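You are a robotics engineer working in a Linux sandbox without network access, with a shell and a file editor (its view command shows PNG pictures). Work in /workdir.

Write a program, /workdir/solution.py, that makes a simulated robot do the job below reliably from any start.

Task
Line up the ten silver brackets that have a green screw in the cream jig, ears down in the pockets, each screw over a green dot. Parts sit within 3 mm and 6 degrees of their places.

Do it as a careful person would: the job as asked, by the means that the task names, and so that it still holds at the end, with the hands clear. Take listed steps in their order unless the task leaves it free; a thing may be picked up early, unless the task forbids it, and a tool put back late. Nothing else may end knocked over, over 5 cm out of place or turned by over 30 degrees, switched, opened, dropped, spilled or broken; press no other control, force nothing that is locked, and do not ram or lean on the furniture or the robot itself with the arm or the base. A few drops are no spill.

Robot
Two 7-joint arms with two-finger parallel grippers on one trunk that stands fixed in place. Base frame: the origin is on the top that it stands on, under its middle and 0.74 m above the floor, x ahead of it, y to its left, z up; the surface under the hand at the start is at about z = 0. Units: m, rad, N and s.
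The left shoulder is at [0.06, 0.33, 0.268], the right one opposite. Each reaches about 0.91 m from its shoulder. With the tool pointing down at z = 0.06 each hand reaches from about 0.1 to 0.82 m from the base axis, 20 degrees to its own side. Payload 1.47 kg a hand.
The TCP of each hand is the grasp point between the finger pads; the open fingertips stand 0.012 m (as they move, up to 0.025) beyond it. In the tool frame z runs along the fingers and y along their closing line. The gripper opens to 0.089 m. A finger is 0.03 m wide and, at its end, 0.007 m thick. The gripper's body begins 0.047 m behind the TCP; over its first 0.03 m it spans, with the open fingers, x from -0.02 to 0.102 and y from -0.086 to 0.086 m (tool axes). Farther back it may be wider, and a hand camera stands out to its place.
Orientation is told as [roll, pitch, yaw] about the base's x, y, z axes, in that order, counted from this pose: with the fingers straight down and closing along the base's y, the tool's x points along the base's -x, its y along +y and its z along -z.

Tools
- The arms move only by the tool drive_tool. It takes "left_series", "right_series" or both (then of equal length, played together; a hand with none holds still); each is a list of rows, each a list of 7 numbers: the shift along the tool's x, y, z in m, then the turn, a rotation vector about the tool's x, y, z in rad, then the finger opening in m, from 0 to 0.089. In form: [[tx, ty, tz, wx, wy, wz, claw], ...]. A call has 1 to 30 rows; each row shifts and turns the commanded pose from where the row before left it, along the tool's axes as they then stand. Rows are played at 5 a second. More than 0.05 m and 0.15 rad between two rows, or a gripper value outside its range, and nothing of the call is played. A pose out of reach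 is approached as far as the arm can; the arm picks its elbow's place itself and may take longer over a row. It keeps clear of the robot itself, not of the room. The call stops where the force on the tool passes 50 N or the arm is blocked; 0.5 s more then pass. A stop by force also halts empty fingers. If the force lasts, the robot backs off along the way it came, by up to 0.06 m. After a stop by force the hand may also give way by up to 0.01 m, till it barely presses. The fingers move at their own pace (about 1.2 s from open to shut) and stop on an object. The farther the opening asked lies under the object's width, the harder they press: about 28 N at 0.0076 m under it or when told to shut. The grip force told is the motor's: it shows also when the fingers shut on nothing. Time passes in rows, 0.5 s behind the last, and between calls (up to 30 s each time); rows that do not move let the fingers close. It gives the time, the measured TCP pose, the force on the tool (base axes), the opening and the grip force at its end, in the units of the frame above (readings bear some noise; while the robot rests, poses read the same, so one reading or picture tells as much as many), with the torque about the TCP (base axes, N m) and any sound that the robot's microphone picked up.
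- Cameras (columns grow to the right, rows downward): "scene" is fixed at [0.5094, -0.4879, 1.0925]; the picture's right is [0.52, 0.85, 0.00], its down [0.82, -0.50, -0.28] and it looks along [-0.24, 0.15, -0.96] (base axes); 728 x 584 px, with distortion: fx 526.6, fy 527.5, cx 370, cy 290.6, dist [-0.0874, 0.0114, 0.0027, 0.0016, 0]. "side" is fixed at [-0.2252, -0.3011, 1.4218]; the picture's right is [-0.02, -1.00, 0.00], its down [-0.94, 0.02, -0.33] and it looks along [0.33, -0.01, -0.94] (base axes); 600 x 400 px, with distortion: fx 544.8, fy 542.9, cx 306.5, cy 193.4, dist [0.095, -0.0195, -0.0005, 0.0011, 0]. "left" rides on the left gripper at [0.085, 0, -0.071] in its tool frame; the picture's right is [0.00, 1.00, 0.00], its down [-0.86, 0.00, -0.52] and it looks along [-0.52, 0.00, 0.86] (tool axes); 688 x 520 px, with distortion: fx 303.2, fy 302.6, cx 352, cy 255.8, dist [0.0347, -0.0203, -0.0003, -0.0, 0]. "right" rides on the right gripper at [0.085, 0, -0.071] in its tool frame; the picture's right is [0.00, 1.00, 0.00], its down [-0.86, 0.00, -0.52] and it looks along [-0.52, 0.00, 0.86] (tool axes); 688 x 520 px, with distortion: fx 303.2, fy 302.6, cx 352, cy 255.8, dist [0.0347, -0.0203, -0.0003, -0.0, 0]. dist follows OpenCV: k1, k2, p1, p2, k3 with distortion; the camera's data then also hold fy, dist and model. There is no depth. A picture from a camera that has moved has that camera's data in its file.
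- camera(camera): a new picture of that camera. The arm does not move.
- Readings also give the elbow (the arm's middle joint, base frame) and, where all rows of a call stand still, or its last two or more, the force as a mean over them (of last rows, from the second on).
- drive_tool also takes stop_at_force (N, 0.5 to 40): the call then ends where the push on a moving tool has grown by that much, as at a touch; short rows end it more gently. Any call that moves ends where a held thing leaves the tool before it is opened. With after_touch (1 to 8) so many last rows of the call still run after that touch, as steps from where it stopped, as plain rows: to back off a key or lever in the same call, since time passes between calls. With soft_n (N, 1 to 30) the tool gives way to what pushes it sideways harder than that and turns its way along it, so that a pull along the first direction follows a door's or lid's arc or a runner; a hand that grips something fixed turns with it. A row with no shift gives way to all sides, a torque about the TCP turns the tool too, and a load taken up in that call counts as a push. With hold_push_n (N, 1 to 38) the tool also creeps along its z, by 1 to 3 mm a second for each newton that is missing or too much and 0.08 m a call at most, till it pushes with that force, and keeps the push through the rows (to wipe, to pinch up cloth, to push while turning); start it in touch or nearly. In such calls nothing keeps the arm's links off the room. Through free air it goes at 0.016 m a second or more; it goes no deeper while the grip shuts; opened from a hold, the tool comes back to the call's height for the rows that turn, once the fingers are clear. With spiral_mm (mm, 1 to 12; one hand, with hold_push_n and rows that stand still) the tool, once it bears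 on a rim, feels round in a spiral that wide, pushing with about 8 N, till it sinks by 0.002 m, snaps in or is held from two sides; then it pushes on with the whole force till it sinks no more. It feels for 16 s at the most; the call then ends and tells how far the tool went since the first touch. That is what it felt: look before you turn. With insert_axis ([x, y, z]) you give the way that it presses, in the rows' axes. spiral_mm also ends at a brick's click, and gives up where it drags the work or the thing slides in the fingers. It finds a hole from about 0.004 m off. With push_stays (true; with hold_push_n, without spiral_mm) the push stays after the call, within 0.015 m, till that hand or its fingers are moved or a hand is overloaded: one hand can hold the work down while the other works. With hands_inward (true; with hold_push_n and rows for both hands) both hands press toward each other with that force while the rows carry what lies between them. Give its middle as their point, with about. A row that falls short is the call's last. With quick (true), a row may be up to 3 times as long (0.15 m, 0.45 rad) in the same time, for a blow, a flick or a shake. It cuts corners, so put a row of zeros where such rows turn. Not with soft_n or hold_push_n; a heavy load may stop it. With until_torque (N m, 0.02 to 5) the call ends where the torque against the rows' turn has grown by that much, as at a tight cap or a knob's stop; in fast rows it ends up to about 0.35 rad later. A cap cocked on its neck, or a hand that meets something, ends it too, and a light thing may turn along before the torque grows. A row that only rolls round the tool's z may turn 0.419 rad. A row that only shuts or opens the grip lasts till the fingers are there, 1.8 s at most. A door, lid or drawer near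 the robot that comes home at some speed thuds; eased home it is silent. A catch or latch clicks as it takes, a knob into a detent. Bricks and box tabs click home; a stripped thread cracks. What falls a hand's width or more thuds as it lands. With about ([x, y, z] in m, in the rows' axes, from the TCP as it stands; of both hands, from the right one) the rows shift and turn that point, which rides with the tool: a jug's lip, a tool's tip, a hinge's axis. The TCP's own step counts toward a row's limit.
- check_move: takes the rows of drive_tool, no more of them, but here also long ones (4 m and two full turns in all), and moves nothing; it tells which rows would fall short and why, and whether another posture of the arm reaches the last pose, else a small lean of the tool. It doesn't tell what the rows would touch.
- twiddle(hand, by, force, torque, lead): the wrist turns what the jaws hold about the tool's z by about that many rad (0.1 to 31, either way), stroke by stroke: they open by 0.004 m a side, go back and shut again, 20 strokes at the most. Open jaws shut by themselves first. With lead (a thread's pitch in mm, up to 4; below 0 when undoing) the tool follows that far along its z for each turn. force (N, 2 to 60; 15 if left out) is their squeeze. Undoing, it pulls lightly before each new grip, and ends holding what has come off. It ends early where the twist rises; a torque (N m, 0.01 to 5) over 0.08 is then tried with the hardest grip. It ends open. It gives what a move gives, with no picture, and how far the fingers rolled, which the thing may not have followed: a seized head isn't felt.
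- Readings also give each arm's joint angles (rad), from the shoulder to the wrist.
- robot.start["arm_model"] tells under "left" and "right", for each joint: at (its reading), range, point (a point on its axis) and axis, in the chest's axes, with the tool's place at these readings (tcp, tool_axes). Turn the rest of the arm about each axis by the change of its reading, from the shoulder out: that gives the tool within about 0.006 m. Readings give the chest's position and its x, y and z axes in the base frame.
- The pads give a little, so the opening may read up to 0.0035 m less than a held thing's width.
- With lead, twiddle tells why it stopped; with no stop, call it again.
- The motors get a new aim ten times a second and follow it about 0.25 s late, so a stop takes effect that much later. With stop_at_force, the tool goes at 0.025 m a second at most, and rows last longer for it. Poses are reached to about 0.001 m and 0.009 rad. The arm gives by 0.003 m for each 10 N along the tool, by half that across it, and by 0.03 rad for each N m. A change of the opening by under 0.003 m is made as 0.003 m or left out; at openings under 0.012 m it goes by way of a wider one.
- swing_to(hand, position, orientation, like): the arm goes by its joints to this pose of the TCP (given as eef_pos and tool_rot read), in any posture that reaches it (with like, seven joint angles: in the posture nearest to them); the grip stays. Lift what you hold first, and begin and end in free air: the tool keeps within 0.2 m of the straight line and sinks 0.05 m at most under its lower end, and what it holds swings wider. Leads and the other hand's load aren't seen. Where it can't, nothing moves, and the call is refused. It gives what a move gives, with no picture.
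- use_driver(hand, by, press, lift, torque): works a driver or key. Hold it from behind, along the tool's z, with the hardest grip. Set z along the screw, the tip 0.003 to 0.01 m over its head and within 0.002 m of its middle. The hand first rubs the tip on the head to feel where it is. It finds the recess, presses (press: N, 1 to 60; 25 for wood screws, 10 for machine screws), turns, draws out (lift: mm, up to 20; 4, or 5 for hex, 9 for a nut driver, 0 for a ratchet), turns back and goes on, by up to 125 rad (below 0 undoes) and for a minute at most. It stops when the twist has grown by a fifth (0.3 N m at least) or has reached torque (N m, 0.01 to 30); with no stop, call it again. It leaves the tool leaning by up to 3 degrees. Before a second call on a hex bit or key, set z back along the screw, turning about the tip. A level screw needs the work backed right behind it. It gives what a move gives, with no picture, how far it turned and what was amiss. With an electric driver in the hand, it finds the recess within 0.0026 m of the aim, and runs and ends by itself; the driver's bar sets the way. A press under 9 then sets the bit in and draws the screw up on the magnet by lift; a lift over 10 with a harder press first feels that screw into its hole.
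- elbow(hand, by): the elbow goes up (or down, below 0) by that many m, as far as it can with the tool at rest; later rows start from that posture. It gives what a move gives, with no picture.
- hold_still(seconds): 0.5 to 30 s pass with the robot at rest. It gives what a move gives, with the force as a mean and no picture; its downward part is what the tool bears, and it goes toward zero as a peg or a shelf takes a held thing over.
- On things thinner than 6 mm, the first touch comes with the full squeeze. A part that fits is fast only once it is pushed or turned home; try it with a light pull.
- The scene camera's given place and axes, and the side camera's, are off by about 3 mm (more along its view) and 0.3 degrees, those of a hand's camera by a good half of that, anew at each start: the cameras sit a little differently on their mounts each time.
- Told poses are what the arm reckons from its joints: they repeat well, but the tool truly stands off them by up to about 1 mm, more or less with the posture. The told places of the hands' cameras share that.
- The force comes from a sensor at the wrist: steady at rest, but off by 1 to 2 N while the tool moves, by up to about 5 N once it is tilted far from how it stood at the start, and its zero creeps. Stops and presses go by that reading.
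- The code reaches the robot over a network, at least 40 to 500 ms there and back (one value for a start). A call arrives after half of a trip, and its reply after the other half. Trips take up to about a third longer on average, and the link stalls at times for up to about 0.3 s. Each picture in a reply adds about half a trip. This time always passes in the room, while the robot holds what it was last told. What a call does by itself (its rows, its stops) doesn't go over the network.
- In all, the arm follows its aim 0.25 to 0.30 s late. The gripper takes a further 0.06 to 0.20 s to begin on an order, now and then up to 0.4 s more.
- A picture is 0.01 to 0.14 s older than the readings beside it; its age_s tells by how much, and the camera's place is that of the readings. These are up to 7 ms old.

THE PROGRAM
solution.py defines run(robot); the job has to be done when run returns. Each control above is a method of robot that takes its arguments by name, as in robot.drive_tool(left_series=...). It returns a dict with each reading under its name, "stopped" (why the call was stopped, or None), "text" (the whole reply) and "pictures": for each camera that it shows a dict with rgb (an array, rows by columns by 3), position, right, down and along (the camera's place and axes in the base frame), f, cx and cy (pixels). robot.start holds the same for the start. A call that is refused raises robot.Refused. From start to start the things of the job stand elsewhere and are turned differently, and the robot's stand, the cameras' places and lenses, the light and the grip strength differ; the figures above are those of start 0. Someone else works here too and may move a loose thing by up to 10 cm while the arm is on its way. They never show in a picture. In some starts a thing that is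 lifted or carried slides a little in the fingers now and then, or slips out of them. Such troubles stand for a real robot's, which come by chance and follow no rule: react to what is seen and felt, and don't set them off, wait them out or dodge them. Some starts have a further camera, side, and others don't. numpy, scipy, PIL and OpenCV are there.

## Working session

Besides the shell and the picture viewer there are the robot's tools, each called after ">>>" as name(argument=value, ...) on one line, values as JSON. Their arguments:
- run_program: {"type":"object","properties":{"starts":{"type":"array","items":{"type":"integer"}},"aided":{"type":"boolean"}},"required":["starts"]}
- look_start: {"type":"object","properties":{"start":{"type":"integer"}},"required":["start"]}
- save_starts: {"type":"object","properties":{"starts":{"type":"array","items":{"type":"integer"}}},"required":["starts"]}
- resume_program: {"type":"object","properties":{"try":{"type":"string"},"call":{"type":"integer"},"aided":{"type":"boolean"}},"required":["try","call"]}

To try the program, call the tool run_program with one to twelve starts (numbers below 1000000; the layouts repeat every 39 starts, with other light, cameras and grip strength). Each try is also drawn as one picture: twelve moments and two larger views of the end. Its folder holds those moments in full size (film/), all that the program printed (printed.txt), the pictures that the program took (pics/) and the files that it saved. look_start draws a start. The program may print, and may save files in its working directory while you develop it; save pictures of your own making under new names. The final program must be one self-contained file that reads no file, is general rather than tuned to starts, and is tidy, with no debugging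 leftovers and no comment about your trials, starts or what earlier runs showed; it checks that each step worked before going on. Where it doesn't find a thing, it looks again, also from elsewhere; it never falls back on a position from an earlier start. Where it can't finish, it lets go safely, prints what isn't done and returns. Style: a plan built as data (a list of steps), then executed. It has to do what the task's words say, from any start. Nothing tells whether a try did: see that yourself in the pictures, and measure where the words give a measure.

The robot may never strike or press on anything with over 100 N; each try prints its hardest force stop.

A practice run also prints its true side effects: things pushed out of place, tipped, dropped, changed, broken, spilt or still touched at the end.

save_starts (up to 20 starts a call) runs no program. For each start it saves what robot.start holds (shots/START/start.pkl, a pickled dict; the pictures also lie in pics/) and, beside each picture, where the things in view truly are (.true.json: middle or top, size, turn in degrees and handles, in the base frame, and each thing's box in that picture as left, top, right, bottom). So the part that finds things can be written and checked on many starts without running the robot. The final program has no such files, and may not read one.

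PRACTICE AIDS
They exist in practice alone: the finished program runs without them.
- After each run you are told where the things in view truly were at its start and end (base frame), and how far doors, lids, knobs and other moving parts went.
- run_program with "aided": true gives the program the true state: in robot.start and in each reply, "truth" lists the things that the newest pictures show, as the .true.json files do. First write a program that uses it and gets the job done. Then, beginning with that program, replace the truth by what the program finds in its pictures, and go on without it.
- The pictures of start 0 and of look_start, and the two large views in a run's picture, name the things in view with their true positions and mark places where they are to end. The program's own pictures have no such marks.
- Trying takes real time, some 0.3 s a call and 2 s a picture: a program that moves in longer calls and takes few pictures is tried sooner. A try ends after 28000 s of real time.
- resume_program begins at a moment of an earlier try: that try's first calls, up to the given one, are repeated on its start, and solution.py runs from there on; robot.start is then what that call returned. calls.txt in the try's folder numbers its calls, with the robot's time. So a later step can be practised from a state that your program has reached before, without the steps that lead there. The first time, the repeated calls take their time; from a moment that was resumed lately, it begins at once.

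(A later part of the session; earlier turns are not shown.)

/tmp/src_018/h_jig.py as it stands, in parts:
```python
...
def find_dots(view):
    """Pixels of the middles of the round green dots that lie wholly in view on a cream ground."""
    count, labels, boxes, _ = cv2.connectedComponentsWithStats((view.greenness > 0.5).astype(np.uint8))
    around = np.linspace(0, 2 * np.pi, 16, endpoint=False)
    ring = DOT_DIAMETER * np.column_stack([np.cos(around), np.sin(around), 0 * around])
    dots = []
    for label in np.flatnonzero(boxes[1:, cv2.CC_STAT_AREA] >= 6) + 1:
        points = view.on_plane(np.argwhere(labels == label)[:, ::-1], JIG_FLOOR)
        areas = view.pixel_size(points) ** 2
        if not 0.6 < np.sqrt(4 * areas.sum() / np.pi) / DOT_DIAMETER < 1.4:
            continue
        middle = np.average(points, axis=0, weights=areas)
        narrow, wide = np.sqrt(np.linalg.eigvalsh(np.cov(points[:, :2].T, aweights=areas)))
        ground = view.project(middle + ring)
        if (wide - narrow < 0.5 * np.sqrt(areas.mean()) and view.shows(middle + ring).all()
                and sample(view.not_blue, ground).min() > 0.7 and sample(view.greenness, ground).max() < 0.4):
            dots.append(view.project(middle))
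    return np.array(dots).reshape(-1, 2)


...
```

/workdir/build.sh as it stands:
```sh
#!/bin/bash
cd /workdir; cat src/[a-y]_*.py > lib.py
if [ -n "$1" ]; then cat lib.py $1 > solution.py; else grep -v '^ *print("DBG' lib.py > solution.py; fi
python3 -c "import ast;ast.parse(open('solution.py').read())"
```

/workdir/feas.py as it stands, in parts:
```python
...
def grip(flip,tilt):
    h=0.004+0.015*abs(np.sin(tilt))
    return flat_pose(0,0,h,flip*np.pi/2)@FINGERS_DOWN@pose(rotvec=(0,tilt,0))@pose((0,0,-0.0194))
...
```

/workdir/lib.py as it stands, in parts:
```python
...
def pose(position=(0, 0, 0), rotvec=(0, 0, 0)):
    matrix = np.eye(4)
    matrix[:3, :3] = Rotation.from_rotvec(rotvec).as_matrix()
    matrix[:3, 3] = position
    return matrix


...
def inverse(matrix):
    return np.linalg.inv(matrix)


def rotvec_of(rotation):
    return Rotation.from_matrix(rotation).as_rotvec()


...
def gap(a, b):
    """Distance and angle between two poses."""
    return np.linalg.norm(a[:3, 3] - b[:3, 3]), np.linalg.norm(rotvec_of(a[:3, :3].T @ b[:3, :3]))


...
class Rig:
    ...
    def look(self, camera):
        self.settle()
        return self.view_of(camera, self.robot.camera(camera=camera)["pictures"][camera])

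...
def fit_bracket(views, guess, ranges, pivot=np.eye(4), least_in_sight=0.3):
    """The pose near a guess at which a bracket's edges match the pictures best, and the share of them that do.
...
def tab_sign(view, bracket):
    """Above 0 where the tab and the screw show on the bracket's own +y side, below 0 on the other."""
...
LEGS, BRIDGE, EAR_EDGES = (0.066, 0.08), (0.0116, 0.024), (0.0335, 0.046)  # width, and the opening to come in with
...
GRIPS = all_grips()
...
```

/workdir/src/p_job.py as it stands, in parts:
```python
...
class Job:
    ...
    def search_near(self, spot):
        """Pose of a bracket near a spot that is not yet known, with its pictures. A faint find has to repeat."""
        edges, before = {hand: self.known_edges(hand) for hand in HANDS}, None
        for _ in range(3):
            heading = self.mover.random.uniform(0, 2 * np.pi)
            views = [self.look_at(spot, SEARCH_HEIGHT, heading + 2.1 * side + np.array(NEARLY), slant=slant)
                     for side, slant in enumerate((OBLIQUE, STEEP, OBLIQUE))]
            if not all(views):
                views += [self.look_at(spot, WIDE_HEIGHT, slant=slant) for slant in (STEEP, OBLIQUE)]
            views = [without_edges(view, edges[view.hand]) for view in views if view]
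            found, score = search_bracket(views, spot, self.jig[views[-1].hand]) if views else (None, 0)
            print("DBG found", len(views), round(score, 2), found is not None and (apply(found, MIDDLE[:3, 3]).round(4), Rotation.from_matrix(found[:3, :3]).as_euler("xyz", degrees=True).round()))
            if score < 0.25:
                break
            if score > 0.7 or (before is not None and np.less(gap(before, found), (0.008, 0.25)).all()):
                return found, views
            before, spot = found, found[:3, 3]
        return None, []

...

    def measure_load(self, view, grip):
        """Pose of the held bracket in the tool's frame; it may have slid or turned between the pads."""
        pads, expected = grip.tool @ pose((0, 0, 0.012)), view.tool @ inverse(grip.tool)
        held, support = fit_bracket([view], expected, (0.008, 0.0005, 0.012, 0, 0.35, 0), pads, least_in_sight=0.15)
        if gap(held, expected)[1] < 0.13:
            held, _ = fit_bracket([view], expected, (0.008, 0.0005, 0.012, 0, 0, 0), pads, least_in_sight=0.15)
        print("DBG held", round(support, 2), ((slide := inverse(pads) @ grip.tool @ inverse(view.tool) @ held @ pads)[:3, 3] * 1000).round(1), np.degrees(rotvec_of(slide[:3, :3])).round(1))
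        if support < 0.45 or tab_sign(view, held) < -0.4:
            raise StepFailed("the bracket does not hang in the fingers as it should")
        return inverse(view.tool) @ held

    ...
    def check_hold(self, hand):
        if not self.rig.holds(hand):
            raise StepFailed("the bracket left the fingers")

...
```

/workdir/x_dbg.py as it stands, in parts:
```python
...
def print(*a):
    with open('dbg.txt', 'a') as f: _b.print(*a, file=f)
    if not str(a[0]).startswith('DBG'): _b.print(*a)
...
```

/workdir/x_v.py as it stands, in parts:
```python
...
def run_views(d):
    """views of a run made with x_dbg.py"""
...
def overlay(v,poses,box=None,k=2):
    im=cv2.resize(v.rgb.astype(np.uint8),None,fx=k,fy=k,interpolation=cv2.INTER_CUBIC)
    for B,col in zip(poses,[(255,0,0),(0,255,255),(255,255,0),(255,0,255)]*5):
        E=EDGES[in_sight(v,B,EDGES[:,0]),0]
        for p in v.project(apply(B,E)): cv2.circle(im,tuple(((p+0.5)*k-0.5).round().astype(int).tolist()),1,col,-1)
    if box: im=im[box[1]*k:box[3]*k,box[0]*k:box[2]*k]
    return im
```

```bash
cd /workdir && cat x_l2.sh; ./x_l2.sh 018_start110 2>&1 | cut -c1-220 | head -90
```

```text
#!/bin/bash
f=runs/$1/dbg.txt; [ -f $f ] || f=runs/$1/printed.txt
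grep -v "^left_\|^right_\|^ *$\|^====" $f | grep -v "${2:-DBG pic}" | sed 's/stopped in row.*commanded pose now/../; s/array//g; s/DBG //; s/  */ /g' | cut -c1-140
113.6 left 9 0.066 [0. 0. 1.] 0.0 1.5 [0.489 0.011] [0.3 0.174 0.008] [0. 0. 0.]
hover 0.91 [0.4897 0.0113 0.0007] -73.6 0.0008 0.01 True
grip -0.0002 0.0676 26.7 [-0.2, -0.1, 1.2]
held 0.7 [0.4 0.1 0.8] [-0. 0. -0.]
down 0.0005 False [-0.2, 0.0, -0.4] 0.0676
seat 0.76 [0.7 0.2 0.7] 0.004 0.03
146.6 left 8 0.0116 [0. 0. 1.] 0.0 2.7 [0.174 0.254] [0.3 0.134 0.008] [0. 0. 0.]
hover 0.86 [0.1746 0.2547 0. ] -59.0 0.0003 0.0 True
grip 0.0008 0.0113 24.9 [-0.2, 0.1, 0.2]
held 0.68 [ 0.4 -0.1 1.5] [ 0. 0. -0.]
down 0.0005 False [0.0, -0.1, 1.6] 0.0113
seat 0.82 [-0.7 0.3 -1.2] 0.004 0.92
178.6 left 7 0.066 [0. 0. 1.] 0.0 0.9 [0.343 0.318] [0.3 0.094 0.008] [0. 0. 0.]
hover 0.89 [ 3.425e-01 3.179e-01 -1.000e-04] -92.0 0.0003 0.0 True
grip -0.0001 0.0672 26.3 [-0.2, 0.0, 0.5]
held 0.83 [-0. -0.1 0.5] [ 0. -0. -0.]
down 0.0003 False [-0.6, 0.2, 0.1] 0.0672
seat 0.71 [-0.1 0.1 0.2] 0.007 0.9
209.8 left 6 0.066 [0. 0. 1.] 0.0 1.0 [0.417 0.427] [0.3 0.053 0.008] [0. 0. 0.]
hover 0.92 [0.4171 0.4267 0.0005] -28.7 0.0008 0.0 True
grip 0.0002 0.0672 25.9 [-0.4, 0.1, 1.1]
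held 0.83 [-0.6 -0.2 0.9] [-0. 0. -0.]
down 0.0002 False [-0.2, 0.3, -0.2] 0.0672
seat 0.66 [0.2 0.3 0.1] 0.003 0.88
237.6 left 5 0.066 [0. 0. 1.] 0.0 1.0 [0.58 0.424] [0.3 0.013 0.008] [0. 0. 0.]
hover 0.9 [5.795e-01 4.239e-01 1.000e-04] 24.2 0.0008 0.0 True
grip -0.0006 0.0672 26.2 [0.0, 0.0, 0.1]
held 0.81 [-1.3 -0.2 0.2] [ 0. -0. 0.]
down 0.0006 False [-0.1, -0.1, 0.4] 0.0672
seat 0.83 [-0.2 -0.5 0.5] 0.001 -0.0
269.6 right 0 0.066 [0. 0. 1.] 0.0 1.2 [ 0.404 -0.102] [ 0.3 -0.186 0.008] [ 0. 0. -0.]
hover 0.83 [ 0.4046 -0.1012 0.0012] -110.7 0.0015 0.0 True
grip -0.0003 0.0672 26.3 [-0.5, 0.0, 0.5]
held 0.69 [-1.6 -0.1 0.7] [-0. -8. -0.]
drv stop [ 0.9 -0.8 -4.1] [ 0. -0.2 -0.1] .. [0.1, -0.7, 0.1] 0.0672
down 0.0042 True [0.1, -0.7, 0.1] 0.0672
held 0.7 [-1.2 -0. 0.4] [-0. -0. -0.]
down 0.0003 False [0.0, -0.4, -0.1] 0.0672
seat 0.69 [0.3 0.7 0.2] 0.002 0.86
313.5 right 1 0.066 [0. 0. 1.] 0.0 1.2 [ 0.244 -0.331] [ 0.3 -0.146 0.008] [ 0. 0. -0.]
hover 0.78 [ 0.2447 -0.3329 0.001 ] 16.2 0.0021 0.01 True
grip -0.0001 0.0676 26.3 [0.0, -0.2, 0.7]
held 0.58 [ 2.5 -0.2 1. ] [ -0. -11. 0.]
drv stop [ 0.8 -0.8 -6.9] [ 0.1 0. -0.1] .. [0.7, 0.1, 0.0] 0.0672
down 0.0069 True [0.7, 0.1, 0.0] 0.0672
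held 0.6 [ 1.7 -0.3 2.1] [ 0. -10.8 0. ]
drv stop [ 1.6 -0.1 -5.6] [-0. -0. 0.] .. [0.0, 0.2, 0.1] 0.0672
down 0.0058 True [0.0, 0.2, 0.1] 0.0672
held 0.62 [-0.1 -0. 4.3] [-0. -9.4 0. ]
drv stop [ 0.2 0.2 -2. ] [ 0.1 -0.1 0.2] .. l [0.0, 0.1, 0.0] 0.0672
down 0.0021 True [0.0, 0.1, 0.0] 0.0672
seat 0.79 [ 0.2 -0.1 0.8] 0.005 0.85
360.5 right 2 0.066 [0. 0. 1.] 0.0 0.8 [ 0.443 -0.361] [ 0.3 -0.107 0.008] [ 0. 0. -0.]
hover 0.8 [ 0.4417 -0.3603 0.0011] -18.0 0.0016 0.0 True
grip -0.0002 0.0672 27.7 [-0.1, 0.5, 0.3]
held 0.8 [-0.4 -0.2 0.8] [ 0. -0. -0.]
down 0.0007 False [1.1, -0.2, 0.5] 0.0672
seat 0.91 [-0.5 0.1 1.1] 0.001 -0.03
389.1 right 3 0.0116 [0. 0. 1.] -15.0 3.3 [ 0.179 -0.42 ] [ 0.3 -0.067 0.008] [ 0. 0. -0.]
hover 0.75 [ 0.1788 -0.4211 0.0007] -13.7 0.0012 0.01 True
grip -0.0004 0.0115 24.7 [0.2, 0.1, 0.7]
held 0.8 [-0.7 -0. 2.7] [ 0. -0. 0.]
down 0.0002 False [-0.3, 0.8, 0.4] 0.0113
seat 0.67 [-0.7 -0. -1.3] 0.006 0.86
427.6 right 4 0.0116 [0. 0. 1.] 0.0 3.2 [ 0.307 -0.466] [ 0.3 -0.027 0.008] [ 0. 0. -0.]
hover 0.7 [ 0.3075 -0.4652 0.0012] -75.1 0.0013 0.0 True
grip -0.0002 0.0113 22.7 [-0.4, 0.2, 0.1]
held 0.71 [-0.7 -0. 1.1] [ 0. -0. 0.]
down 0.0008 False [-0.2, 0.4, 0.1] 0.0113
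seat 0.8 [ 0.3 -0.1 -0.6] 0.011 0.87
seat 0.89 [0.7 0.7 0.1] 0.0 0.88
seat 0.9 [ 0.8 -0.2 1.1] 0.001 0.88
seat 0.86 [0.4 0.8 0.5] 0.005 0.24
seat 0.82 [ 2.9 1.7 -1. ] 0.005 -0.02
seat 0.95 [ 1.6 -0.1 0.2] 0.005 0.87
seat 0.89 [ 0.1 -0.1 0.6] 0.009 0.88
seat 0.0 [ 0. -0. 0.] 0.0 0.05
seat 0.94 [-0.1 -0.3 0.6] 0.005 0.86
seat 0.89 [0.1 0.3 0.8] 0.006 -0.08
seat 0.0 [0. 0. 0.] 0.0 -0.05
seat 0.93 [-0.1 0.3 0.5] 0.003 0.85
seat 0.88 [0.1 0.6 0.4] 0.003 0.5
seat 0.0 [0. 0. 0.] 0.0 0.0
seat 0.94 [-0.1 0.3 0.5] 0.004 0.88
All ten brackets lie in their pockets.
```

```bash
cd /workdir && ./x_l2.sh 018_start103 2>&1 | cut -c1-220 | grep -n -B6 -A6 "down 0.01" | head -60
```

```text
36-seat 0.84 [ 0.1 -0.2 0.1] 0.004 0.03
37-293.0 left 9 0.066 [0. 0. 1.] 0.0 1.2 [0.454 0.093] [0.3 0.173 0.008] [ 0. 0. -0.]
38-hover 0.88 [0.4541 0.0933 0.0009] -178.0 0.001 0.0 True
39-grip 0.0 0.0672 26.3 [-0.4, 0.2, 0.9]
40-held 0.93 [0.1 0. 1.2] [ 0. -0. 0.]
41-drv stop [ -0.3 0.8 -12. ] [-0.1 -0.1 -0.3] .. li [0.0, -0.1, -0.5] 0.0675
42:down 0.012 True [0.0, -0.1, -0.5] 0.0675
43-held 0.87 [ 0.7 0.1 13.3] [ 0. -0. -0.]
44-drv stop [ 0.1 0.3 -0.3] [ 0. -0. 0.3] .. li [-0.1, 0.2, 0.2] 0.0669
45-down 0.0003 True [-0.1, 0.2, 0.2] 0.0669
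46-seat 0.81 [ 0.1 -0.4 0. ] 0.008 0.98
47-340.1 left 8 0.066 [0. 0. 1.] 0.0 0.4 [0.37 0.282] [0.3 0.133 0.008] [ 0. 0. -0.]
48-hover 0.89 [0.3694 0.2829 0.0006] 46.7 0.001 0.0 True
```

```bash
cd /workdir && cat x_v.py; ls runs/018_start110 | head; grep -n "DBG pic\|held\|DBG down" runs/018_start110/printed.txt | sed -n 38,62p | cut -c1-120; ls runs/018_start110/pics | grep png | sed -n 28,50p
```

```text
from lib import *
from common import *
import pickle
def views_of(d):
    vs,told,mount=pickle.load(open(f'runs/{d}/views.pkl','rb')); out=[]
    for v in vs:
        v=View(**v); v.rgb=v.rgb.astype(np.float32)
        if v.hand: v.camera=v.tool@mount[v.hand]
        out.append(v)
    return out,told,mount
def ortho(v,T,hx,hy,res,z):
    X,Y=np.meshgrid(np.arange(-hx,hx+1e-9,res),np.arange(hy,-hy-1e-9,-res))
    px=v.project(apply(T,np.stack([X,Y,0*X+z],-1))).astype(np.float32)
    return np.clip(cv2.remap(v.rgb,px,None,cv2.INTER_CUBIC),0,255).astype(np.uint8)
import glob
def run_views(d):
    """views of a run made with x_dbg.py"""
    vs,told,mount=pickle.load(open(f'runs/{d}/views.pkl','rb')); fs=[f for f in sorted(glob.glob(f'runs/{d}/pics/*.png'),key=lambda f:int(f.split('/')[-1].split('_')[0])) if '/000_' not in f]
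    assert len(fs)>=len(vs),(len(fs),len(vs))
    out=[]
    for m,f in zip(vs,fs):
        v=View(cv2.imread(f)[...,::-1].astype(np.float32),m['camera'],m['matrix'],m['distortion'],m['hand'],m['tool'],m['opening'])
        if v.hand: v.camera=v.tool@mount[v.hand]
        S=[arm_spheres(h,m['posture'][h])[(SPHERE_LINK<=4)|(h!=v.hand)] for h in HANDS]
        v.cover(np.vstack(S+[MAST_SPHERES,BASE_SPHERES])); v.time=m['time']; v.file=f; out.append(v)
    return out,told,mount
def overlay(v,poses,box=None,k=2):
    im=cv2.resize(v.rgb.astype(np.uint8),None,fx=k,fy=k,interpolation=cv2.INTER_CUBIC)
    for B,col in zip(poses,[(255,0,0),(0,255,255),(255,255,0),(255,0,255)]*5):
        E=EDGES[in_sight(v,B,EDGES[:,0]),0]
        for p in v.project(apply(B,E)): cv2.circle(im,tuple(((p+0.5)*k-0.5).round().astype(int).tolist()),1,col,-1)
    if box: im=im[box[1]*k:box[3]*k,box[0]*k:box[2]*k]
    return im
calls.txt
film
film.png
pics
printed.txt
solution.py
swings.pkl
views.pkl
57:DBG pic 29 260.2
58:DBG held 0.81 [-1.3 -0.2  0.2] [ 0. -0.  0.]
59:DBG down 0.0006 False [-0.1, -0.1, 0.4] 0.0672
60:DBG pic 30 269.6
63:DBG pic 31 284.5
66:DBG pic 32 298.7
67:DBG held 0.69 [-1.6 -0.1  0.7] [-0. -8. -0.]
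69:DBG down 0.0042 True [0.1, -0.7, 0.1] 0.0672
70:DBG pic 33 305.0
71:DBG held 0.7 [-1.2 -0.   0.4] [-0. -0. -0.]
72:DBG down 0.0003 False [0.0, -0.4, -0.1] 0.0672
73:DBG pic 34 313.5
76:DBG pic 35 327.0
79:DBG pic 36 338.8
80:DBG held 0.58 [ 2.5 -0.2  1. ] [ -0. -11.   0.]
82:DBG down 0.0069 True [0.7, 0.1, 0.0] 0.0672
83:DBG pic 37 345.1
84:DBG held 0.6 [ 1.7 -0.3  2.1] [  0.  -10.8   0. ]
86:DBG down 0.0058 True [0.0, 0.2, 0.1] 0.0672
87:DBG pic 38 351.3
88:DBG held 0.62 [-0.1 -0.   4.3] [-0.  -9.4  0. ]
90:DBG down 0.0021 True [0.0, 0.1, 0.0] 0.0672
91:DBG pic 39 360.5
94:DBG pic 40 369.1
97:DBG pic 41 380.7
164_left.png
172_left.png
178_left.png
189_left.png
196_left.png
204_left.png
215_left.png
223_left.png
235_right.png
246_right.png
251_right.png
259_right.png
270_right.png
280_right.png
285_right.png
291_right.png
298_right.png
305_right.png
314_right.png
322_right.png
332_right.png
342_right.png
349_right.png
```

```bash
cd /workdir && ./build.sh x_dbg.py && cat > x_h110.py <<'E'
from x_v import *
vs,told,mount=run_views('018_start110')
ims=[]
for i in (32,33,36,37,38,41):
    v=vs[i]
    best=None
    for g in GRIPS:
        if g.width!=0.066 or g.cost>0.01: continue
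        pads, expected = g.tool @ pose((0, 0, 0.012)), v.tool @ inverse(g.tool)
        h1,s1=fit_bracket([v], expected, (0.008, 0.0005, 0.012, 0, 0.35, 0), pads, least_in_sight=0.15)
        h0,s0=fit_bracket([v], expected, (0.008, 0.0005, 0.012, 0, 0, 0), pads, least_in_sight=0.15)
        sl=lambda h:(((s:=inverse(pads) @ g.tool @ inverse(v.tool) @ h @ pads)[:3, 3] * 1000).round(1), np.degrees(rotvec_of(s[:3, :3])).round(1))
        print(i,round(s1,3),sl(h1),round(s0,3),sl(h0),round(tab_sign(v,h0),2))
        if best is None or s0>best[0]: best=(s0,h1,h0)
    box=(190,190,520,380)
    ims.append(np.hstack([overlay(v,[],box,2),overlay(v,[best[1],best[2]],box,2)]))
cv2.imwrite('t.png',np.vstack([ims[k] for k in (0,2,4)])[...,::-1])
E
python3 x_h110.py
```

```text
32 0.649 (array([-1.7, -0.1,  0.7]), array([ 0. , -7.9, -0. ])) 0.532 (array([-1.4, -0.1,  0.7]), array([-0.,  0., -0.])) -1.86
32 0.692 (array([-1.6, -0.1,  0.7]), array([-0., -8., -0.])) 0.586 (array([-1.4, -0. ,  0.7]), array([-0.,  0.,  0.])) 1.86
33 0.66 (array([-1.7, -0.2,  0.6]), array([-0. , -7.3, -0. ])) 0.536 (array([-1.1, -0. ,  0.4]), array([-0., -0., -0.])) -1.87
33 0.702 (array([-1.6, -0.2,  0.5]), array([-0. , -7.4, -0. ])) 0.602 (array([-1.2, -0. ,  0.4]), array([-0., -0., -0.])) 1.87
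36 0.544 (array([-0.4, -0.1,  3.4]), array([ -0. , -13.9,  -0. ])) 0.362 (array([-0.9,  0. ,  5.5]), array([-0., -0.,  0.])) -1.47
36 0.576 (array([ 2.5, -0.2,  1. ]), array([ -0., -11.,   0.])) 0.388 (array([-0.8, -0. ,  5.4]), array([-0.,  0.,  0.])) 1.48
37 0.539 (array([1.5, 0. , 2.3]), array([  0. , -10.9,   0. ])) 0.443 (array([-0.9,  0. ,  5.4]), array([0., 0., 0.])) -1.53
37 0.6 (array([ 1.7, -0.3,  2.1]), array([  0. , -10.8,   0. ])) 0.517 (array([-0.9, -0. ,  5.2]), array([ 0.,  0., -0.])) 1.52
38 0.586 (array([1.1, 0.7, 3.2]), array([ 0. , -9.4, -0. ])) 0.532 (array([-1. ,  0. ,  5.6]), array([-0.,  0., -0.])) -1.52
38 0.618 (array([-0.1, -0. ,  4.3]), array([-0. , -9.4,  0. ])) 0.61 (array([-1.1, -0. ,  5.7]), array([-0.,  0.,  0.])) 1.52
41 0.8 (array([-0.3, -0.2,  0.6]), array([ 0. , -1.7, -0. ])) 0.755 (array([-0.4, -0.2,  0.8]), array([ 0., -0., -0.])) 0.01
41 0.774 (array([-0.3, -0.2,  0.5]), array([ 0. , -1.9,  0. ])) 0.718 (array([-0.4, -0.2,  0.8]), array([ 0., -0., -0.])) -0.01
```

View /workdir/t.png

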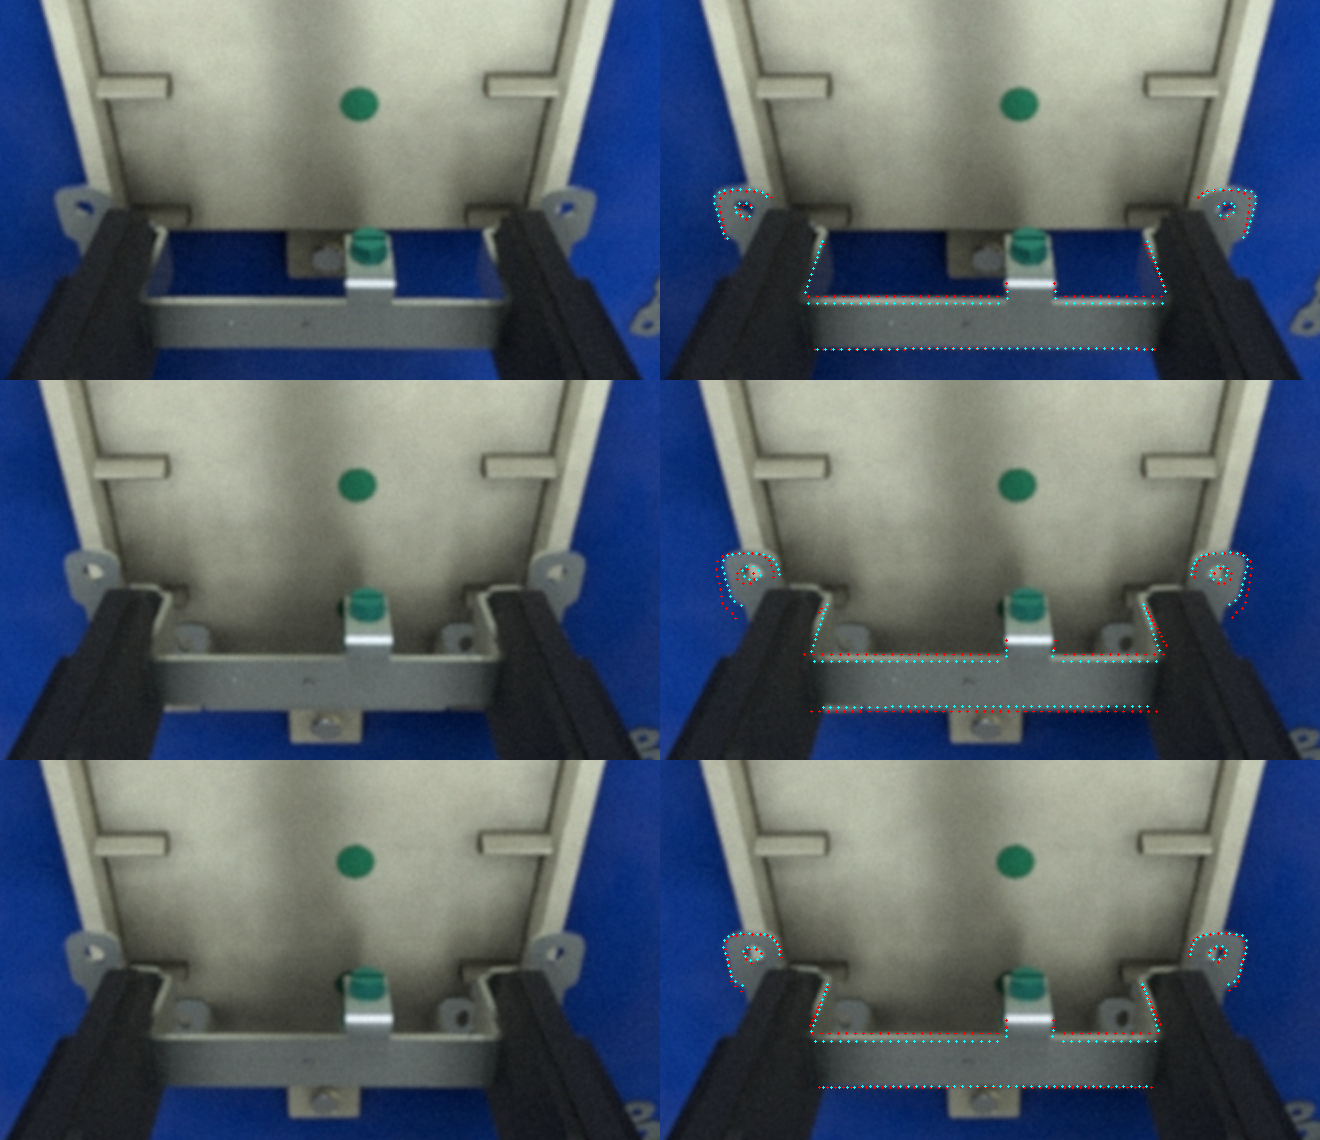

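```bash
cd /workdir && cat > x_hs.py <<'E'
import glob,re,os
import numpy as np
n=0
for f in sorted(glob.glob('runs/01[0-8]_*/printed.txt')):
    L=[l for l in open(f) if l.startswith('DBG held') or l.startswith('DBG down') or re.match(r'DBG [\d.]+ (left|right)',l)]
    g=None
    for i,l in enumerate(L):
        if re.match(r'DBG [\d.]+ (left|right)',l): g=l.split()[4:9]
        if l.startswith('DBG held'):
            v=[float(x) for x in re.findall(r'-?\d+\.?\d*(?:e-?\d+)?',l)]
            n+=1
            if len(v)>=7 and (abs(v[5])>1 or abs(v[1])>2.5 or abs(v[3])>3 or v[0]<0.6):
                print(f.split('/')[1],' '.join(g),re.sub(' +',' ',l.strip()[4:]),'|',L[i+1].strip()[4:22] if i+1<len(L) else '')
print(n)
E
python3 x_hs.py
```

```text
010_start14 0.066 0.0 0.7 [ 0.443 held 0.81 [1.1 0.3 0.3] [ 0. -3.6 -0. ] jig [ 0.4 -0.2 0. ] [0 2 3 4] | down 0.0081 stoppe
010_start14 0.066 0.0 0.9 [ 0.143 held 0.72 [3.1 0.3 3.9] [-0. -1.7 -0. ] jig [-0.4 -0.2 0.2] [1 3 4 5] | down 0.0062 stoppe
010_start14 0.066 0.0 0.8 [ 0.329 held 0.78 [3.7 0.3 2.2] [ 0. -2.7 -0. ] jig [ 0.1 0.1 -0.2] [2 4 5 6] | down 0.0071 stoppe
010_start14 0.066 15.0 2.3 [ 0.211 held 0.88 [-1.8 0.2 4.1] [-0. 3. -0.] jig [-0. -0.1 0.3] [1 3 4 5] | down 0.0003 None [
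012_start1 0.066 0.0 1.0 [ 0.44 held 0.77 [ 0.7 0. -0.3] [-0. -3.8 -0. ] jig [-0.2 0.2 0.1] [0 2 3 4] | down 0.0015 stoppe
012_start1 0.066 -15.0 2.5 [ 0.108 held 0.81 [1.1 0.1 0.1] [ 0. -6.9 -0. ] jig [ 0.1 -0.5 -0. ] [2 1 0] | down 0.0026 stoppe
012_start1 0.066 0.0 0.6 [ 0.387 held 0.78 [ 0.8 0.1 -0.3] [ 0. -3.3 -0. ] jig [-0.1 -0. -0. ] [2 4 5 6] | down 0.0016 None [
012_start1 0.066 0.0 0.9 [0.448 0.023] held 0.88 [ 1. 0.4 -0.7] [ 0. -5.7 -0. ] jig [ 0.2 -0. 0.1] [7 8 9] | down 0.002 stopped
012_start1 0.066 15.0 1.4 [0.112 0.175] held 0.73 [-0.9 0.3 1.5] [-0. 1.8 0. ] jig [ 1.4 -0.7 1.1] [8 6 5] | down -0.0002 None 
012_start1 0.066 0.0 0.7 [0.459 0.263] held 0.77 [-0.2 0.1 0.8] [-0. -3.6 0. ] jig [-0.2 -0.4 -0.1] [5 6 7 9] | down 0.0012 stoppe
012_start1 0.066 0.0 0.7 [0.285 0.329] held 0.69 [0.4 0.1 0.1] [ 0. -4.6 0. ] jig [-0.2 0.2 -0.4] [4 5 6 8 9] | down 0.002 stopped
012_start1 0.066 0.0 0.9 [0.476 0.406] held 0.8 [0.4 0.3 0.5] [-0. -4.2 0. ] jig [ 0.1 -0.3 0.2] [4 5 7 8] | down 0.0019 stoppe
012_start2 0.066 0.0 1.2 [ 0.469 held 0.79 [ 0.3 -0. -0.1] [ 0. -3.9 0. ] jig [ 0.5 0.1 -0. ] [0 2 3 4] | down 0.0017 stoppe
012_start2 0.066 0.0 1.1 [ 0.441 held 0.76 [ 1. 0.1 -0.4] [ 0. -5.4 0. ] jig [-0.2 -0.1 0.2] [2 1] | down 0.0027 stoppe
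012_start2 0.0116 -15.0 3.3 [ 0.079 held 0.81 [ 0.9 -0. -0.3] [ 0. -2.4 -0. ] jig [-0.2 0.2 0.1] [0 1 2 3 4 5 6] | down 0.0021 stoppe
012_start2 0.066 15.0 1.5 [ 0.244 held 0.87 [-0.5 -0.1 1.6] [0. 2.3 0. ] jig [ 0.3 -0.1 0.4] [3 5] | down 0.0005 None [
012_start2 0.066 0.0 0.9 [ 0.346 held 0.75 [ 0.3 -0. 0.3] [-0. -3.6 0. ] jig [-0.2 -0. 0.1] [4 6 7 8] | down 0.0011 stoppe
012_start2 0.066 0.0 0.9 [ 0.448 held 0.78 [1.5 0.2 0.6] [ 0. -3.6 0. ] jig [-0.2 -0.1 -0.2] [5 7 8 9] | down 0.0015 stoppe
012_start2 0.066 0.0 0.8 [0.439 0.179] held 0.85 [ 1.7 0.4 -0.5] [ 0. -6.2 -0. ] jig [-0.3 0.1 -0.1] [7 8 9] | down 0.0024 stoppe
012_start2 0.066 0.0 0.7 [0.56 0.189] held 0.77 [ 0.1 0.2 -1.5] [-0. -5.9 0. ] jig [ 0.3 0.4 -0.4] [6 7 8] | down 0.0032 stoppe
012_start2 0.066 0.0 0.7 [0.52 0.318] held 0.72 [0.5 0.1 0.3] [ 0. -4.8 0. ] jig [ 0.1 -0. -0.1] [6 7 9] | down 0.0023 stoppe
012_start2 0.066 -15.0 1.5 [0.26 0.259] held 0.61 [ 1.8 0. -1.4] [ -0. -10.3 0. ] jig [-0. -0.4 0.6] [6 5] | down 0.0049 stoppe
012_start3 0.066 0.0 1.3 [ 0.425 held 0.77 [0.5 0.1 0.8] [-0. -2.9 -0. ] jig [ 0. 0.2 -0. ] [0 2 3] | down 0.0014 None [
012_start3 0.066 0.0 0.7 [ 0.435 held 0.76 [ 1.4 -0.2 0.8] [ 0. -4.1 -0. ] jig [ 0.3 -0.1 -0.3] [1 3 4] | down 0.0018 stoppe
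012_start3 0.066 0.0 0.6 [ 0.42 held 0.81 [ 0.8 0.1 -0. ] [ 0. -3.6 0. ] jig [-0.4 0.2 0. ] [2 4 5] | down 0.0021 stoppe
012_start3 0.066 0.0 1.2 [ 0.158 held 0.82 [0.5 0.1 0.6] [-0. -4.2 0. ] jig [-0.3 -0.2 0.1] [3 5 6] | down 0.0018 stoppe
012_start3 0.066 0.0 1.0 [ 0.555 held 0.87 [-0.1 0. -0.3] [ 0. -4.1 0. ] jig [ 0.3 -0.1 0.1] [4 6 7] | down 0.0017 stoppe
012_start3 0.066 0.0 0.6 [0.326 0.227] held 0.81 [ 1. 0.1 -1. ] [ 0. -5.3 -0. ] jig [ 0. -0.1 0.1] [7 8 9] | down 0.0023 stoppe
012_start3 0.066 15.0 2.5 [0.04 0.124] held 0.86 [-0.2 -0.1 2. ] [-0. 2.5 0. ] jig [ 0.2 -0.3 -0.1] [8 6 5] | down 0.0004 None [
012_start3 0.066 0.0 1.2 [0.561 0.154] held 0.81 [-0. -0. -0.] [-0. -4.8 0. ] jig [-0.1 -0.1 -0.1] [5 6 7 9] | down 0.002 stopped
012_start3 0.066 0.0 1.0 [0.489 0.292] held 0.73 [ 0.6 0. -0.5] [-0. -4.8 0. ] jig [-0. -0. 0.] [6] | down 0.0026 stoppe
012_start3 0.066 0.0 0.9 [ 0.364 held 0.86 [ 0.7 0.1 -0.3] [ 0. -4.2 -0. ] jig [-0. 0. 0.2] [5 7 8] | down 0.0018 stoppe
012_start4 0.066 0.0 1.4 [ 0.45 held 0.79 [ 0.9 -0.1 -0.1] [ 0. -5.6 -0. ] jig [-0.3 -0.1 -0.2] [1 0] | down 0.0031 stoppe
012_start4 0.066 0.0 1.1 [ 0.127 held 0.82 [0.7 0.1 0.2] [ 0. -3.8 0. ] jig [-0.2 0.2 0.3] [1 3 4 5] | down 0.0014 stoppe
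012_start4 0.066 0.0 1.5 [ 0.167 held 0.73 [ 0.3 -0.2 -0.4] [-0. -3.9 -0. ] jig [-0.5 -0.2 -0.5] [2 4 5 6] | down 0.0017 stoppe
012_start4 0.066 0.0 0.7 [ 0.335 held 0.81 [0.3 0.4 0.8] [ 0. -3.9 0. ] jig [ 0. -0.2 0.1] [3 5 6 7] | down 0.002 stopped
012_start4 0.066 0.0 1.0 [ 0.471 held 0.72 [ 0.5 -0.2 -0.8] [ 0. -5.5 0. ] jig [ 0.5 -0.1 0.1] [6 5] | down 0.0024 stoppe
012_start4 0.066 0.0 1.1 [ 0.603 held 0.77 [-0.4 -0.1 0.5] [-0. -5.4 -0. ] jig [-0.3 -0.1 -0. ] [7 6] | down 0.0025 stoppe
012_start4 0.066 -15.0 1.3 [0.168 0.15 held 0.73 [ 1.9 -0.3 -0.8] [ 0. -4.5 -0. ] jig [-0.5 0.1 0.1] [9 8] | down 0.0017 None [
012_start4 0.066 0.0 0.8 [0.437 0.242] held 0.73 [0.6 0.1 0.1] [-0. -3.3 -0. ] jig [ 0.1 0.2 -0.3] [7 9] | down 0.0015 stoppe
012_start5 0.066 0.0 0.7 [0.154 0.069] held 0.81 [ 1.6 -0. 0.1] [-0. -5.4 -0. ] jig [0.4 0. 0.2] [7 8 9] | down 0.0025 stoppe
012_start5 0.066 0.0 0.9 [0.504 0.171] held 0.75 [ 0.7 -0.1 0. ] [-0. -5.5 0. ] jig [-0.2 -0.1 -0.1] [6 7 8] | down 0.0023 stoppe
012_start5 0.066 0.0 1.5 [0.237 0.232] held 0.87 [ 0.2 -0.2 1. ] [-0. 1.5 -0. ] jig [-0.5 0.6 0.5] [7 4 3 2] | down -0.0001 None 
012_start5 0.066 0.0 0.9 [0.433 0.266] held 0.69 [ 1.2 0.2 -0.9] [ 0. -7.1 -0. ] jig [ 0.2 -0.5 -0.3] [4 5 6 8 9] | down 0.0031 stoppe
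012_start5 0.066 0.0 0.9 [0.515 0.384] held 0.64 [ 1.6 -0.1 5.5] [-0. -1.5 -0. ] jig [0.1 0.2 0. ] [3 4 5 7 8] | down 0.002 None [0
012_start5 0.066 0.0 1.4 [ 0.455 held 0.81 [ 0.9 0.2 -1.3] [ 0. -7.1 -0. ] jig [-1.2 0.5 -0. ] [2 1 0] | down 0.0033 stoppe
012_start5 0.066 15.0 1.5 [ 0.092 held 0.85 [-1.2 0. 4.7] [ 0. 4.2 -0. ] jig [-0.1 -0.2 0.2] [1 3] | down 0.0003 None [
012_start5 0.066 0.0 0.9 [ 0.364 held 0.81 [ 0.4 0.1 -0.2] [-0. -3.9 0. ] jig [-0. -0.5 -0.8] [2 4 5] | down 0.0024 stoppe
012_start5 0.066 -15.0 1.4 [ 0.213 held 0.54 [ 1.5 -0.4 -1.1] [ 0. -5.7 0. ] jig [-0.4 0.4 0.3] [3 4] | down 0.0023 stoppe
012_start5 0.066 0.0 1.2 [ 0.471 held 0.73 [ 1.2 -0.1 -0.2] [ 0. -5.5 0. ] jig [ 0.9 -0. 0.1] [4] | down 0.0022 stoppe
012_start6 0.0116 -15.0 2.9 [ 0.139 held 0.76 [-0.1 -0.2 1.5] [-0. 6.3 0. ] jig [-0.1 -0.1 -0.4] [0 1 2 3 4] | down 0.0009 None [
012_start6 0.066 0.0 0.9 [ 0.406 held 0.78 [0.8 0.2 0.2] [ 0. -3.6 0. ] jig [0. 0.2 0.2] [1 3 4] | down 0.0016 stoppe
012_start6 0.066 0.0 0.8 [ 0.077 held 0.8 [ 1.5 0.3 -1.2] [ 0. -3.6 -0. ] jig [-0.1 0.2 -0.2] [4 6 7] | 223.4 right 4 0.06
012_start6 0.066 0.0 1.5 [ 0.232 held 0.82 [ 0.6 0.3 -0.4] [-0. -4.3 -0. ] jig [0.2 0.2 0.3] [6 7] | down 0.0174 stoppe
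012_start6 0.066 0.0 1.8 [ 0.383 held 0.74 [ 1.2 0.1 -0.6] [-0. -4.8 -0. ] jig [ 0.2 0.3 -0.2] [8 7 6] | down 0.0021 stoppe
012_start6 0.066 0.0 2.1 [ 0.565 held 0.75 [ 1.4 0.1 -0.2] [ 0. -4.4 0. ] jig [ 0.1 -0.3 0. ] [9 8 7] | down 0.0019 stoppe
012_start7 0.066 0.0 1.1 [ 0.334 held 0.84 [ 1.5 0.2 -1.3] [ 0. -5.3 -0. ] jig [ 0.7 -0.3 -0.4] [2 1 0] | down 0.0023 stoppe
012_start7 0.066 15.0 1.2 [ 0.352 held 0.83 [-0.6 0.1 1.2] [0. 1.6 0. ] jig [0.3 0.3 0.4] [4 3 2] | down 0.0002 None [
012_start7 0.0116 -15.0 3.3 [ 0.444 held 0.81 [1.6 0.2 0.1] [ 0. -4.3 -0. ] jig [ 1.1 -0.1 -0.2] [5 2 8 7 6] | down 0.0012 None [
012_start7 0.0116 0.0 3.2 [ 0.058 held 0.9 [1. 0.1 0.2] [-0. -2.4 -0. ] jig [-0.8 -0.3 0.2] [9 8 7 6 2] | down 0.0009 None [
012_start8 0.066 0.0 1.2 [ 0.446 held 0.82 [ 0.9 -0. -1.5] [ 0. -5.6 -0. ] jig [ 0.2 0. -0.1] [2 1 0] | down 0.0025 stoppe
012_start8 0.066 0.0 0.9 [ 0.154 held 0.75 [-0.2 0.1 -0.8] [ 0. -5.6 0. ] jig [-0.2 0.3 0.2] [3 2 1] | down 0.0027 stoppe
012_start8 0.066 0.0 0.9 [ 0.472 held 0.79 [ 0.9 -0.1 0.3] [-0. -3.7 0. ] jig [ 0. -0.2 0.1] [2 4 5] | down 0.0021 stoppe
012_start8 0.066 0.0 1.0 [ 0.373 held 0.71 [ 1.3 0.1 -0.1] [-0. -4.6 -0. ] jig [-0.2 0.1 -0.1] [5 4 3] | down 0.0024 stoppe
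012_start8 0.066 0.0 1.0 [ 0.474 held 0.75 [ 1.2 -0.2 -0.1] [ 0. -5.2 -0. ] jig [-0. -0. -0.] [6 5 4] | down 0.0024 stoppe
012_start8 0.066 0.0 0.6 [0.351 0.205] held 0.83 [ 0.8 -0.1 -0.3] [ 0. -5.6 0. ] jig [ 0. -0. -0.1] [7 8 9] | down 0.0025 stoppe
012_start8 0.066 0.0 0.7 [0.452 0.175] held 0.69 [1.5 0. 0.2] [-0. -5.1 -0. ] jig [0.2 0.1 0. ] [6 7 8] | down 0.0021 stoppe
012_start8 0.066 -15.0 1.6 [0.212 0.24 held 0.64 [ 0.8 -0.3 -1. ] [-0. -9.6 -0. ] jig [-0.6 0. -0.2] [7 6] | down 0.0042 stoppe
012_start8 0.0116 0.0 2.4 [0.61 0.183] held 0.62 [-1.7 -0.3 1.8] [-0. 4.8 -0. ] jig [-0.1 -0.4 0.4] [3] | down 0.001 None [-
014_start16 0.066 [0. 0. 1.] 0.0 held 0.88 [-1.4 0.2 3.2] [ 0. -0. -0.] | down 0.0101 True [
014_start16 0.066 [0. 0. 1.] 0.0 held 0.86 [-1.4 0.1 3.1] [-0. -0. -0.] | down 0.01 True [0.
014_start16 0.066 [0. 0. 1.] 0.0 held 0.85 [-1.3 0.1 3.1] [-0. -0. -0.] | down 0.0101 True [
014_start16 0.0116 [0. 0. 1.] 0.0 held 0.57 [-2.8 0.5 3.8] [0. 7.5 0. ] | down 0.0006 False 
014_start7 0.0116 [0. 0. 1.] 0.0 held 0.0 [-0. -0. 0.] [-0. 0. -0.] | 607.2 right 4 0.01
014_start7 0.0116 [0. 0. 1.] -15.0 held 0.0 [-0. -0. 0.] [-0. -0. 0.] | 963.1 right 5 0.06
014_start7 0.066 [0. 0. 1.] 30.0 held 0.51 [ 0.2 -0.9 0.8] [-0. 0. 0.] | down 0.001 True [-
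015_start10 0.066 [0. 0. 1.] 0.0 held 0.73 [-0.1 -0.1 4.3] [ 0. 0. -0.] | down 0.0016 False 
015_start18 0.066 [0. 0. 1.] 0.0 held 0.55 [ 0.2 -0. 4.4] [-0. -0. 0.] | down 0.0003 False 
015_start18 0.066 [0. 0. 1.] 0.0 held 0.75 [0.6 0. 3.4] [0. 0. 0.] | down 0.0008 False 
015_start20 0.0116 [0. 0. 1.] -15.0 held 0.83 [-0.9 0.1 4. ] [ 0. -0. 0.] | down -0.0 False [-
015_start21 0.066 [0. 0. 1.] 0.0 held 0.7 [-0.4 -0.1 3.5] [-0. 0. -0.] | down 0.0008 False 
015_start22 0.0116 [0. 0. 1.] 0.0 held 0.69 [-4.5 0.2 5.2] [0. 8. 0.] | down -0.0003 False
015_start23 0.066 [0. 0. 1.] -15.0 held 0.87 [1.2 0. 4. ] [0. 0. 0.] | down 0.0004 True [
015_start23 0.066 [0. 0. 1.] 0.0 held 0.65 [0.7 0.2 6.8] [0. 0. 0.] | down 0.0012 True [
016_start12 0.066 [0. 0. 1.] 0.0 held 0.81 [-0.2 0. 4. ] [-0. 0. 0.] | down 0.0001 False 
016_start16 0.066 [0. 0. 1.] 0.0 held 0.83 [-0.3 0.1 4.4] [-0. -0. -0.] | down 0.0012 False 
017_start12 0.066 [0. 0. 1.] 0.0 held 0.71 [-0.3 0. 3.2] [-0. -0. 0.] | down 0.0008 False 
017_start12 0.066 [0. 0. 1.] 0.0 held 0.85 [ 1. -0. 4.8] [-0. 0. 0.] | down 0.0007 True [
017_start12 0.066 [0. 0. 1.] 0.0 held 0.77 [ 0.5 -0. 3.7] [ 0. -0. -0.] | down 0.0003 False 
018_start103 0.066 [0. 0. 1.] 0.0 held 0.88 [-0.3 0.1 3.1] [ 0. -0. -0.] | down 0.0003 False 
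018_start103 0.066 [0. 0. 1.] 0.0 held 0.87 [ 0.7 0.1 13.3] [ 0. -0. -0.] | down 0.0003 True [
018_start103 0.066 [0. 0. 1.] 0.0 held 0.67 [0.3 0. 3.6] [ 0. -0. -0.] | down 0.0015 False 
018_start106 0.066 [0. 0. 1.] -15.0 held 0.58 [-0.5 0.3 0.3] [-0. 0. -0.] | down 0.0003 False 
018_start108 0.066 [0. 0. 1.] 0.0 held 0.72 [-0.2 0.1 3.6] [0. 0. 0.] | down 0.0003 False 
018_start108 0.066 [0. 0. 1.] -15.0 held 0.72 [-0.2 -0. 4.9] [-0. 0. -0.] | down 0.0004 False 
018_start108 0.066 [0. 0. 1.] 0.0 held 0.75 [-0.4 0.1 5. ] [ 0. 0. -0.] | down 0.0007 False 
018_start110 0.066 [0. 0. 1.] 0.0 held 0.69 [-1.6 -0.1 0.7] [-0. -8. -0.] | down 0.0042 True [
018_start110 0.066 [0. 0. 1.] 0.0 held 0.58 [ 2.5 -0.2 1. ] [ -0. -11. 0.] | down 0.0069 True [
018_start110 0.066 [0. 0. 1.] 0.0 held 0.6 [ 1.7 -0.3 2.1] [ 0. -10.8 0. ] | down 0.0058 True [
018_start110 0.066 [0. 0. 1.] 0.0 held 0.62 [-0.1 -0. 4.3] [-0. -9.4 0. ] | down 0.0021 True [
018_start112 0.066 [0. 0. 1.] 0.0 held 0.73 [-1. 0.1 -0.7] [-0. -7.9 0. ] | down 0.0025 True [
018_start113 0.066 [0. 0. 1.] -15.0 held 0.68 [0.3 0. 5.2] [-0. 0. -0.] | down 0.0008 False 
018_start114 0.0116 [0. 0. 1.] 15.0 held 0.98 [-2.6 -0. 6. ] [-0. 0. 0.] | down 0.0003 False 
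427
```

```bash
cd /workdir && python3 - <<'E'
import re
p='src/p_job.py'; s=open(p).read()
s=s.replace('''    def measure_load(self, view, grip):
        """Pose of the held bracket in the tool's frame; it may have slid or turned between the pads."""''','''    def measure_load(self, view, grip, least_turn):
        """Pose of the held bracket in the tool's frame; it may have slid or turned between the pads."""''')
s=s.replace("if gap(held, expected)[1] < 0.13:","if gap(held, expected)[1] < least_turn:")
s=s.replace('''        for _ in range(3):
            view = self.rig.look(hand)
            self.check_hold(hand)
            load = self.measure_load(view, grip)''','''        sure_turn = 0.26 if grip.width == LEGS[0] else 0.13  # a glint along the bridge looks like a slight roll
        for least_turn in (sure_turn, sure_turn, sure_turn / 3):
            view = self.rig.look(hand)
            self.check_hold(hand)
            load = self.measure_load(view, grip, least_turn)''')
open(p,'w').write(s)
p='src/h_jig.py'; s=open(p).read()
s=s.replace("count, labels, boxes, _ = cv2","_, labels, boxes, _ = cv2"); open(p,'w').write(s)
E
diff -r src /tmp/src_018; ./build.sh x_dbg.py
```

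```text
diff -r src/h_jig.py /tmp/src_018/h_jig.py
21c21
<     _, labels, boxes, _ = cv2.connectedComponentsWithStats((view.greenness > 0.5).astype(np.uint8))
---
>     count, labels, boxes, _ = cv2.connectedComponentsWithStats((view.greenness > 0.5).astype(np.uint8))
diff -r src/p_job.py /tmp/src_018/p_job.py
338c338
<     def measure_load(self, view, grip, least_turn):
---
>     def measure_load(self, view, grip):
342c342
<         if gap(held, expected)[1] < least_turn:
---
>         if gap(held, expected)[1] < 0.13:
360,361c360
<         sure_turn = 0.26 if grip.width == LEGS[0] else 0.13  # a glint along the bridge looks like a slight roll
<         for least_turn in (sure_turn, sure_turn, sure_turn / 3):
---
>         for _ in range(3):
364c363
<             load = self.measure_load(view, grip, least_turn)
---
>             load = self.measure_load(view, grip)
```

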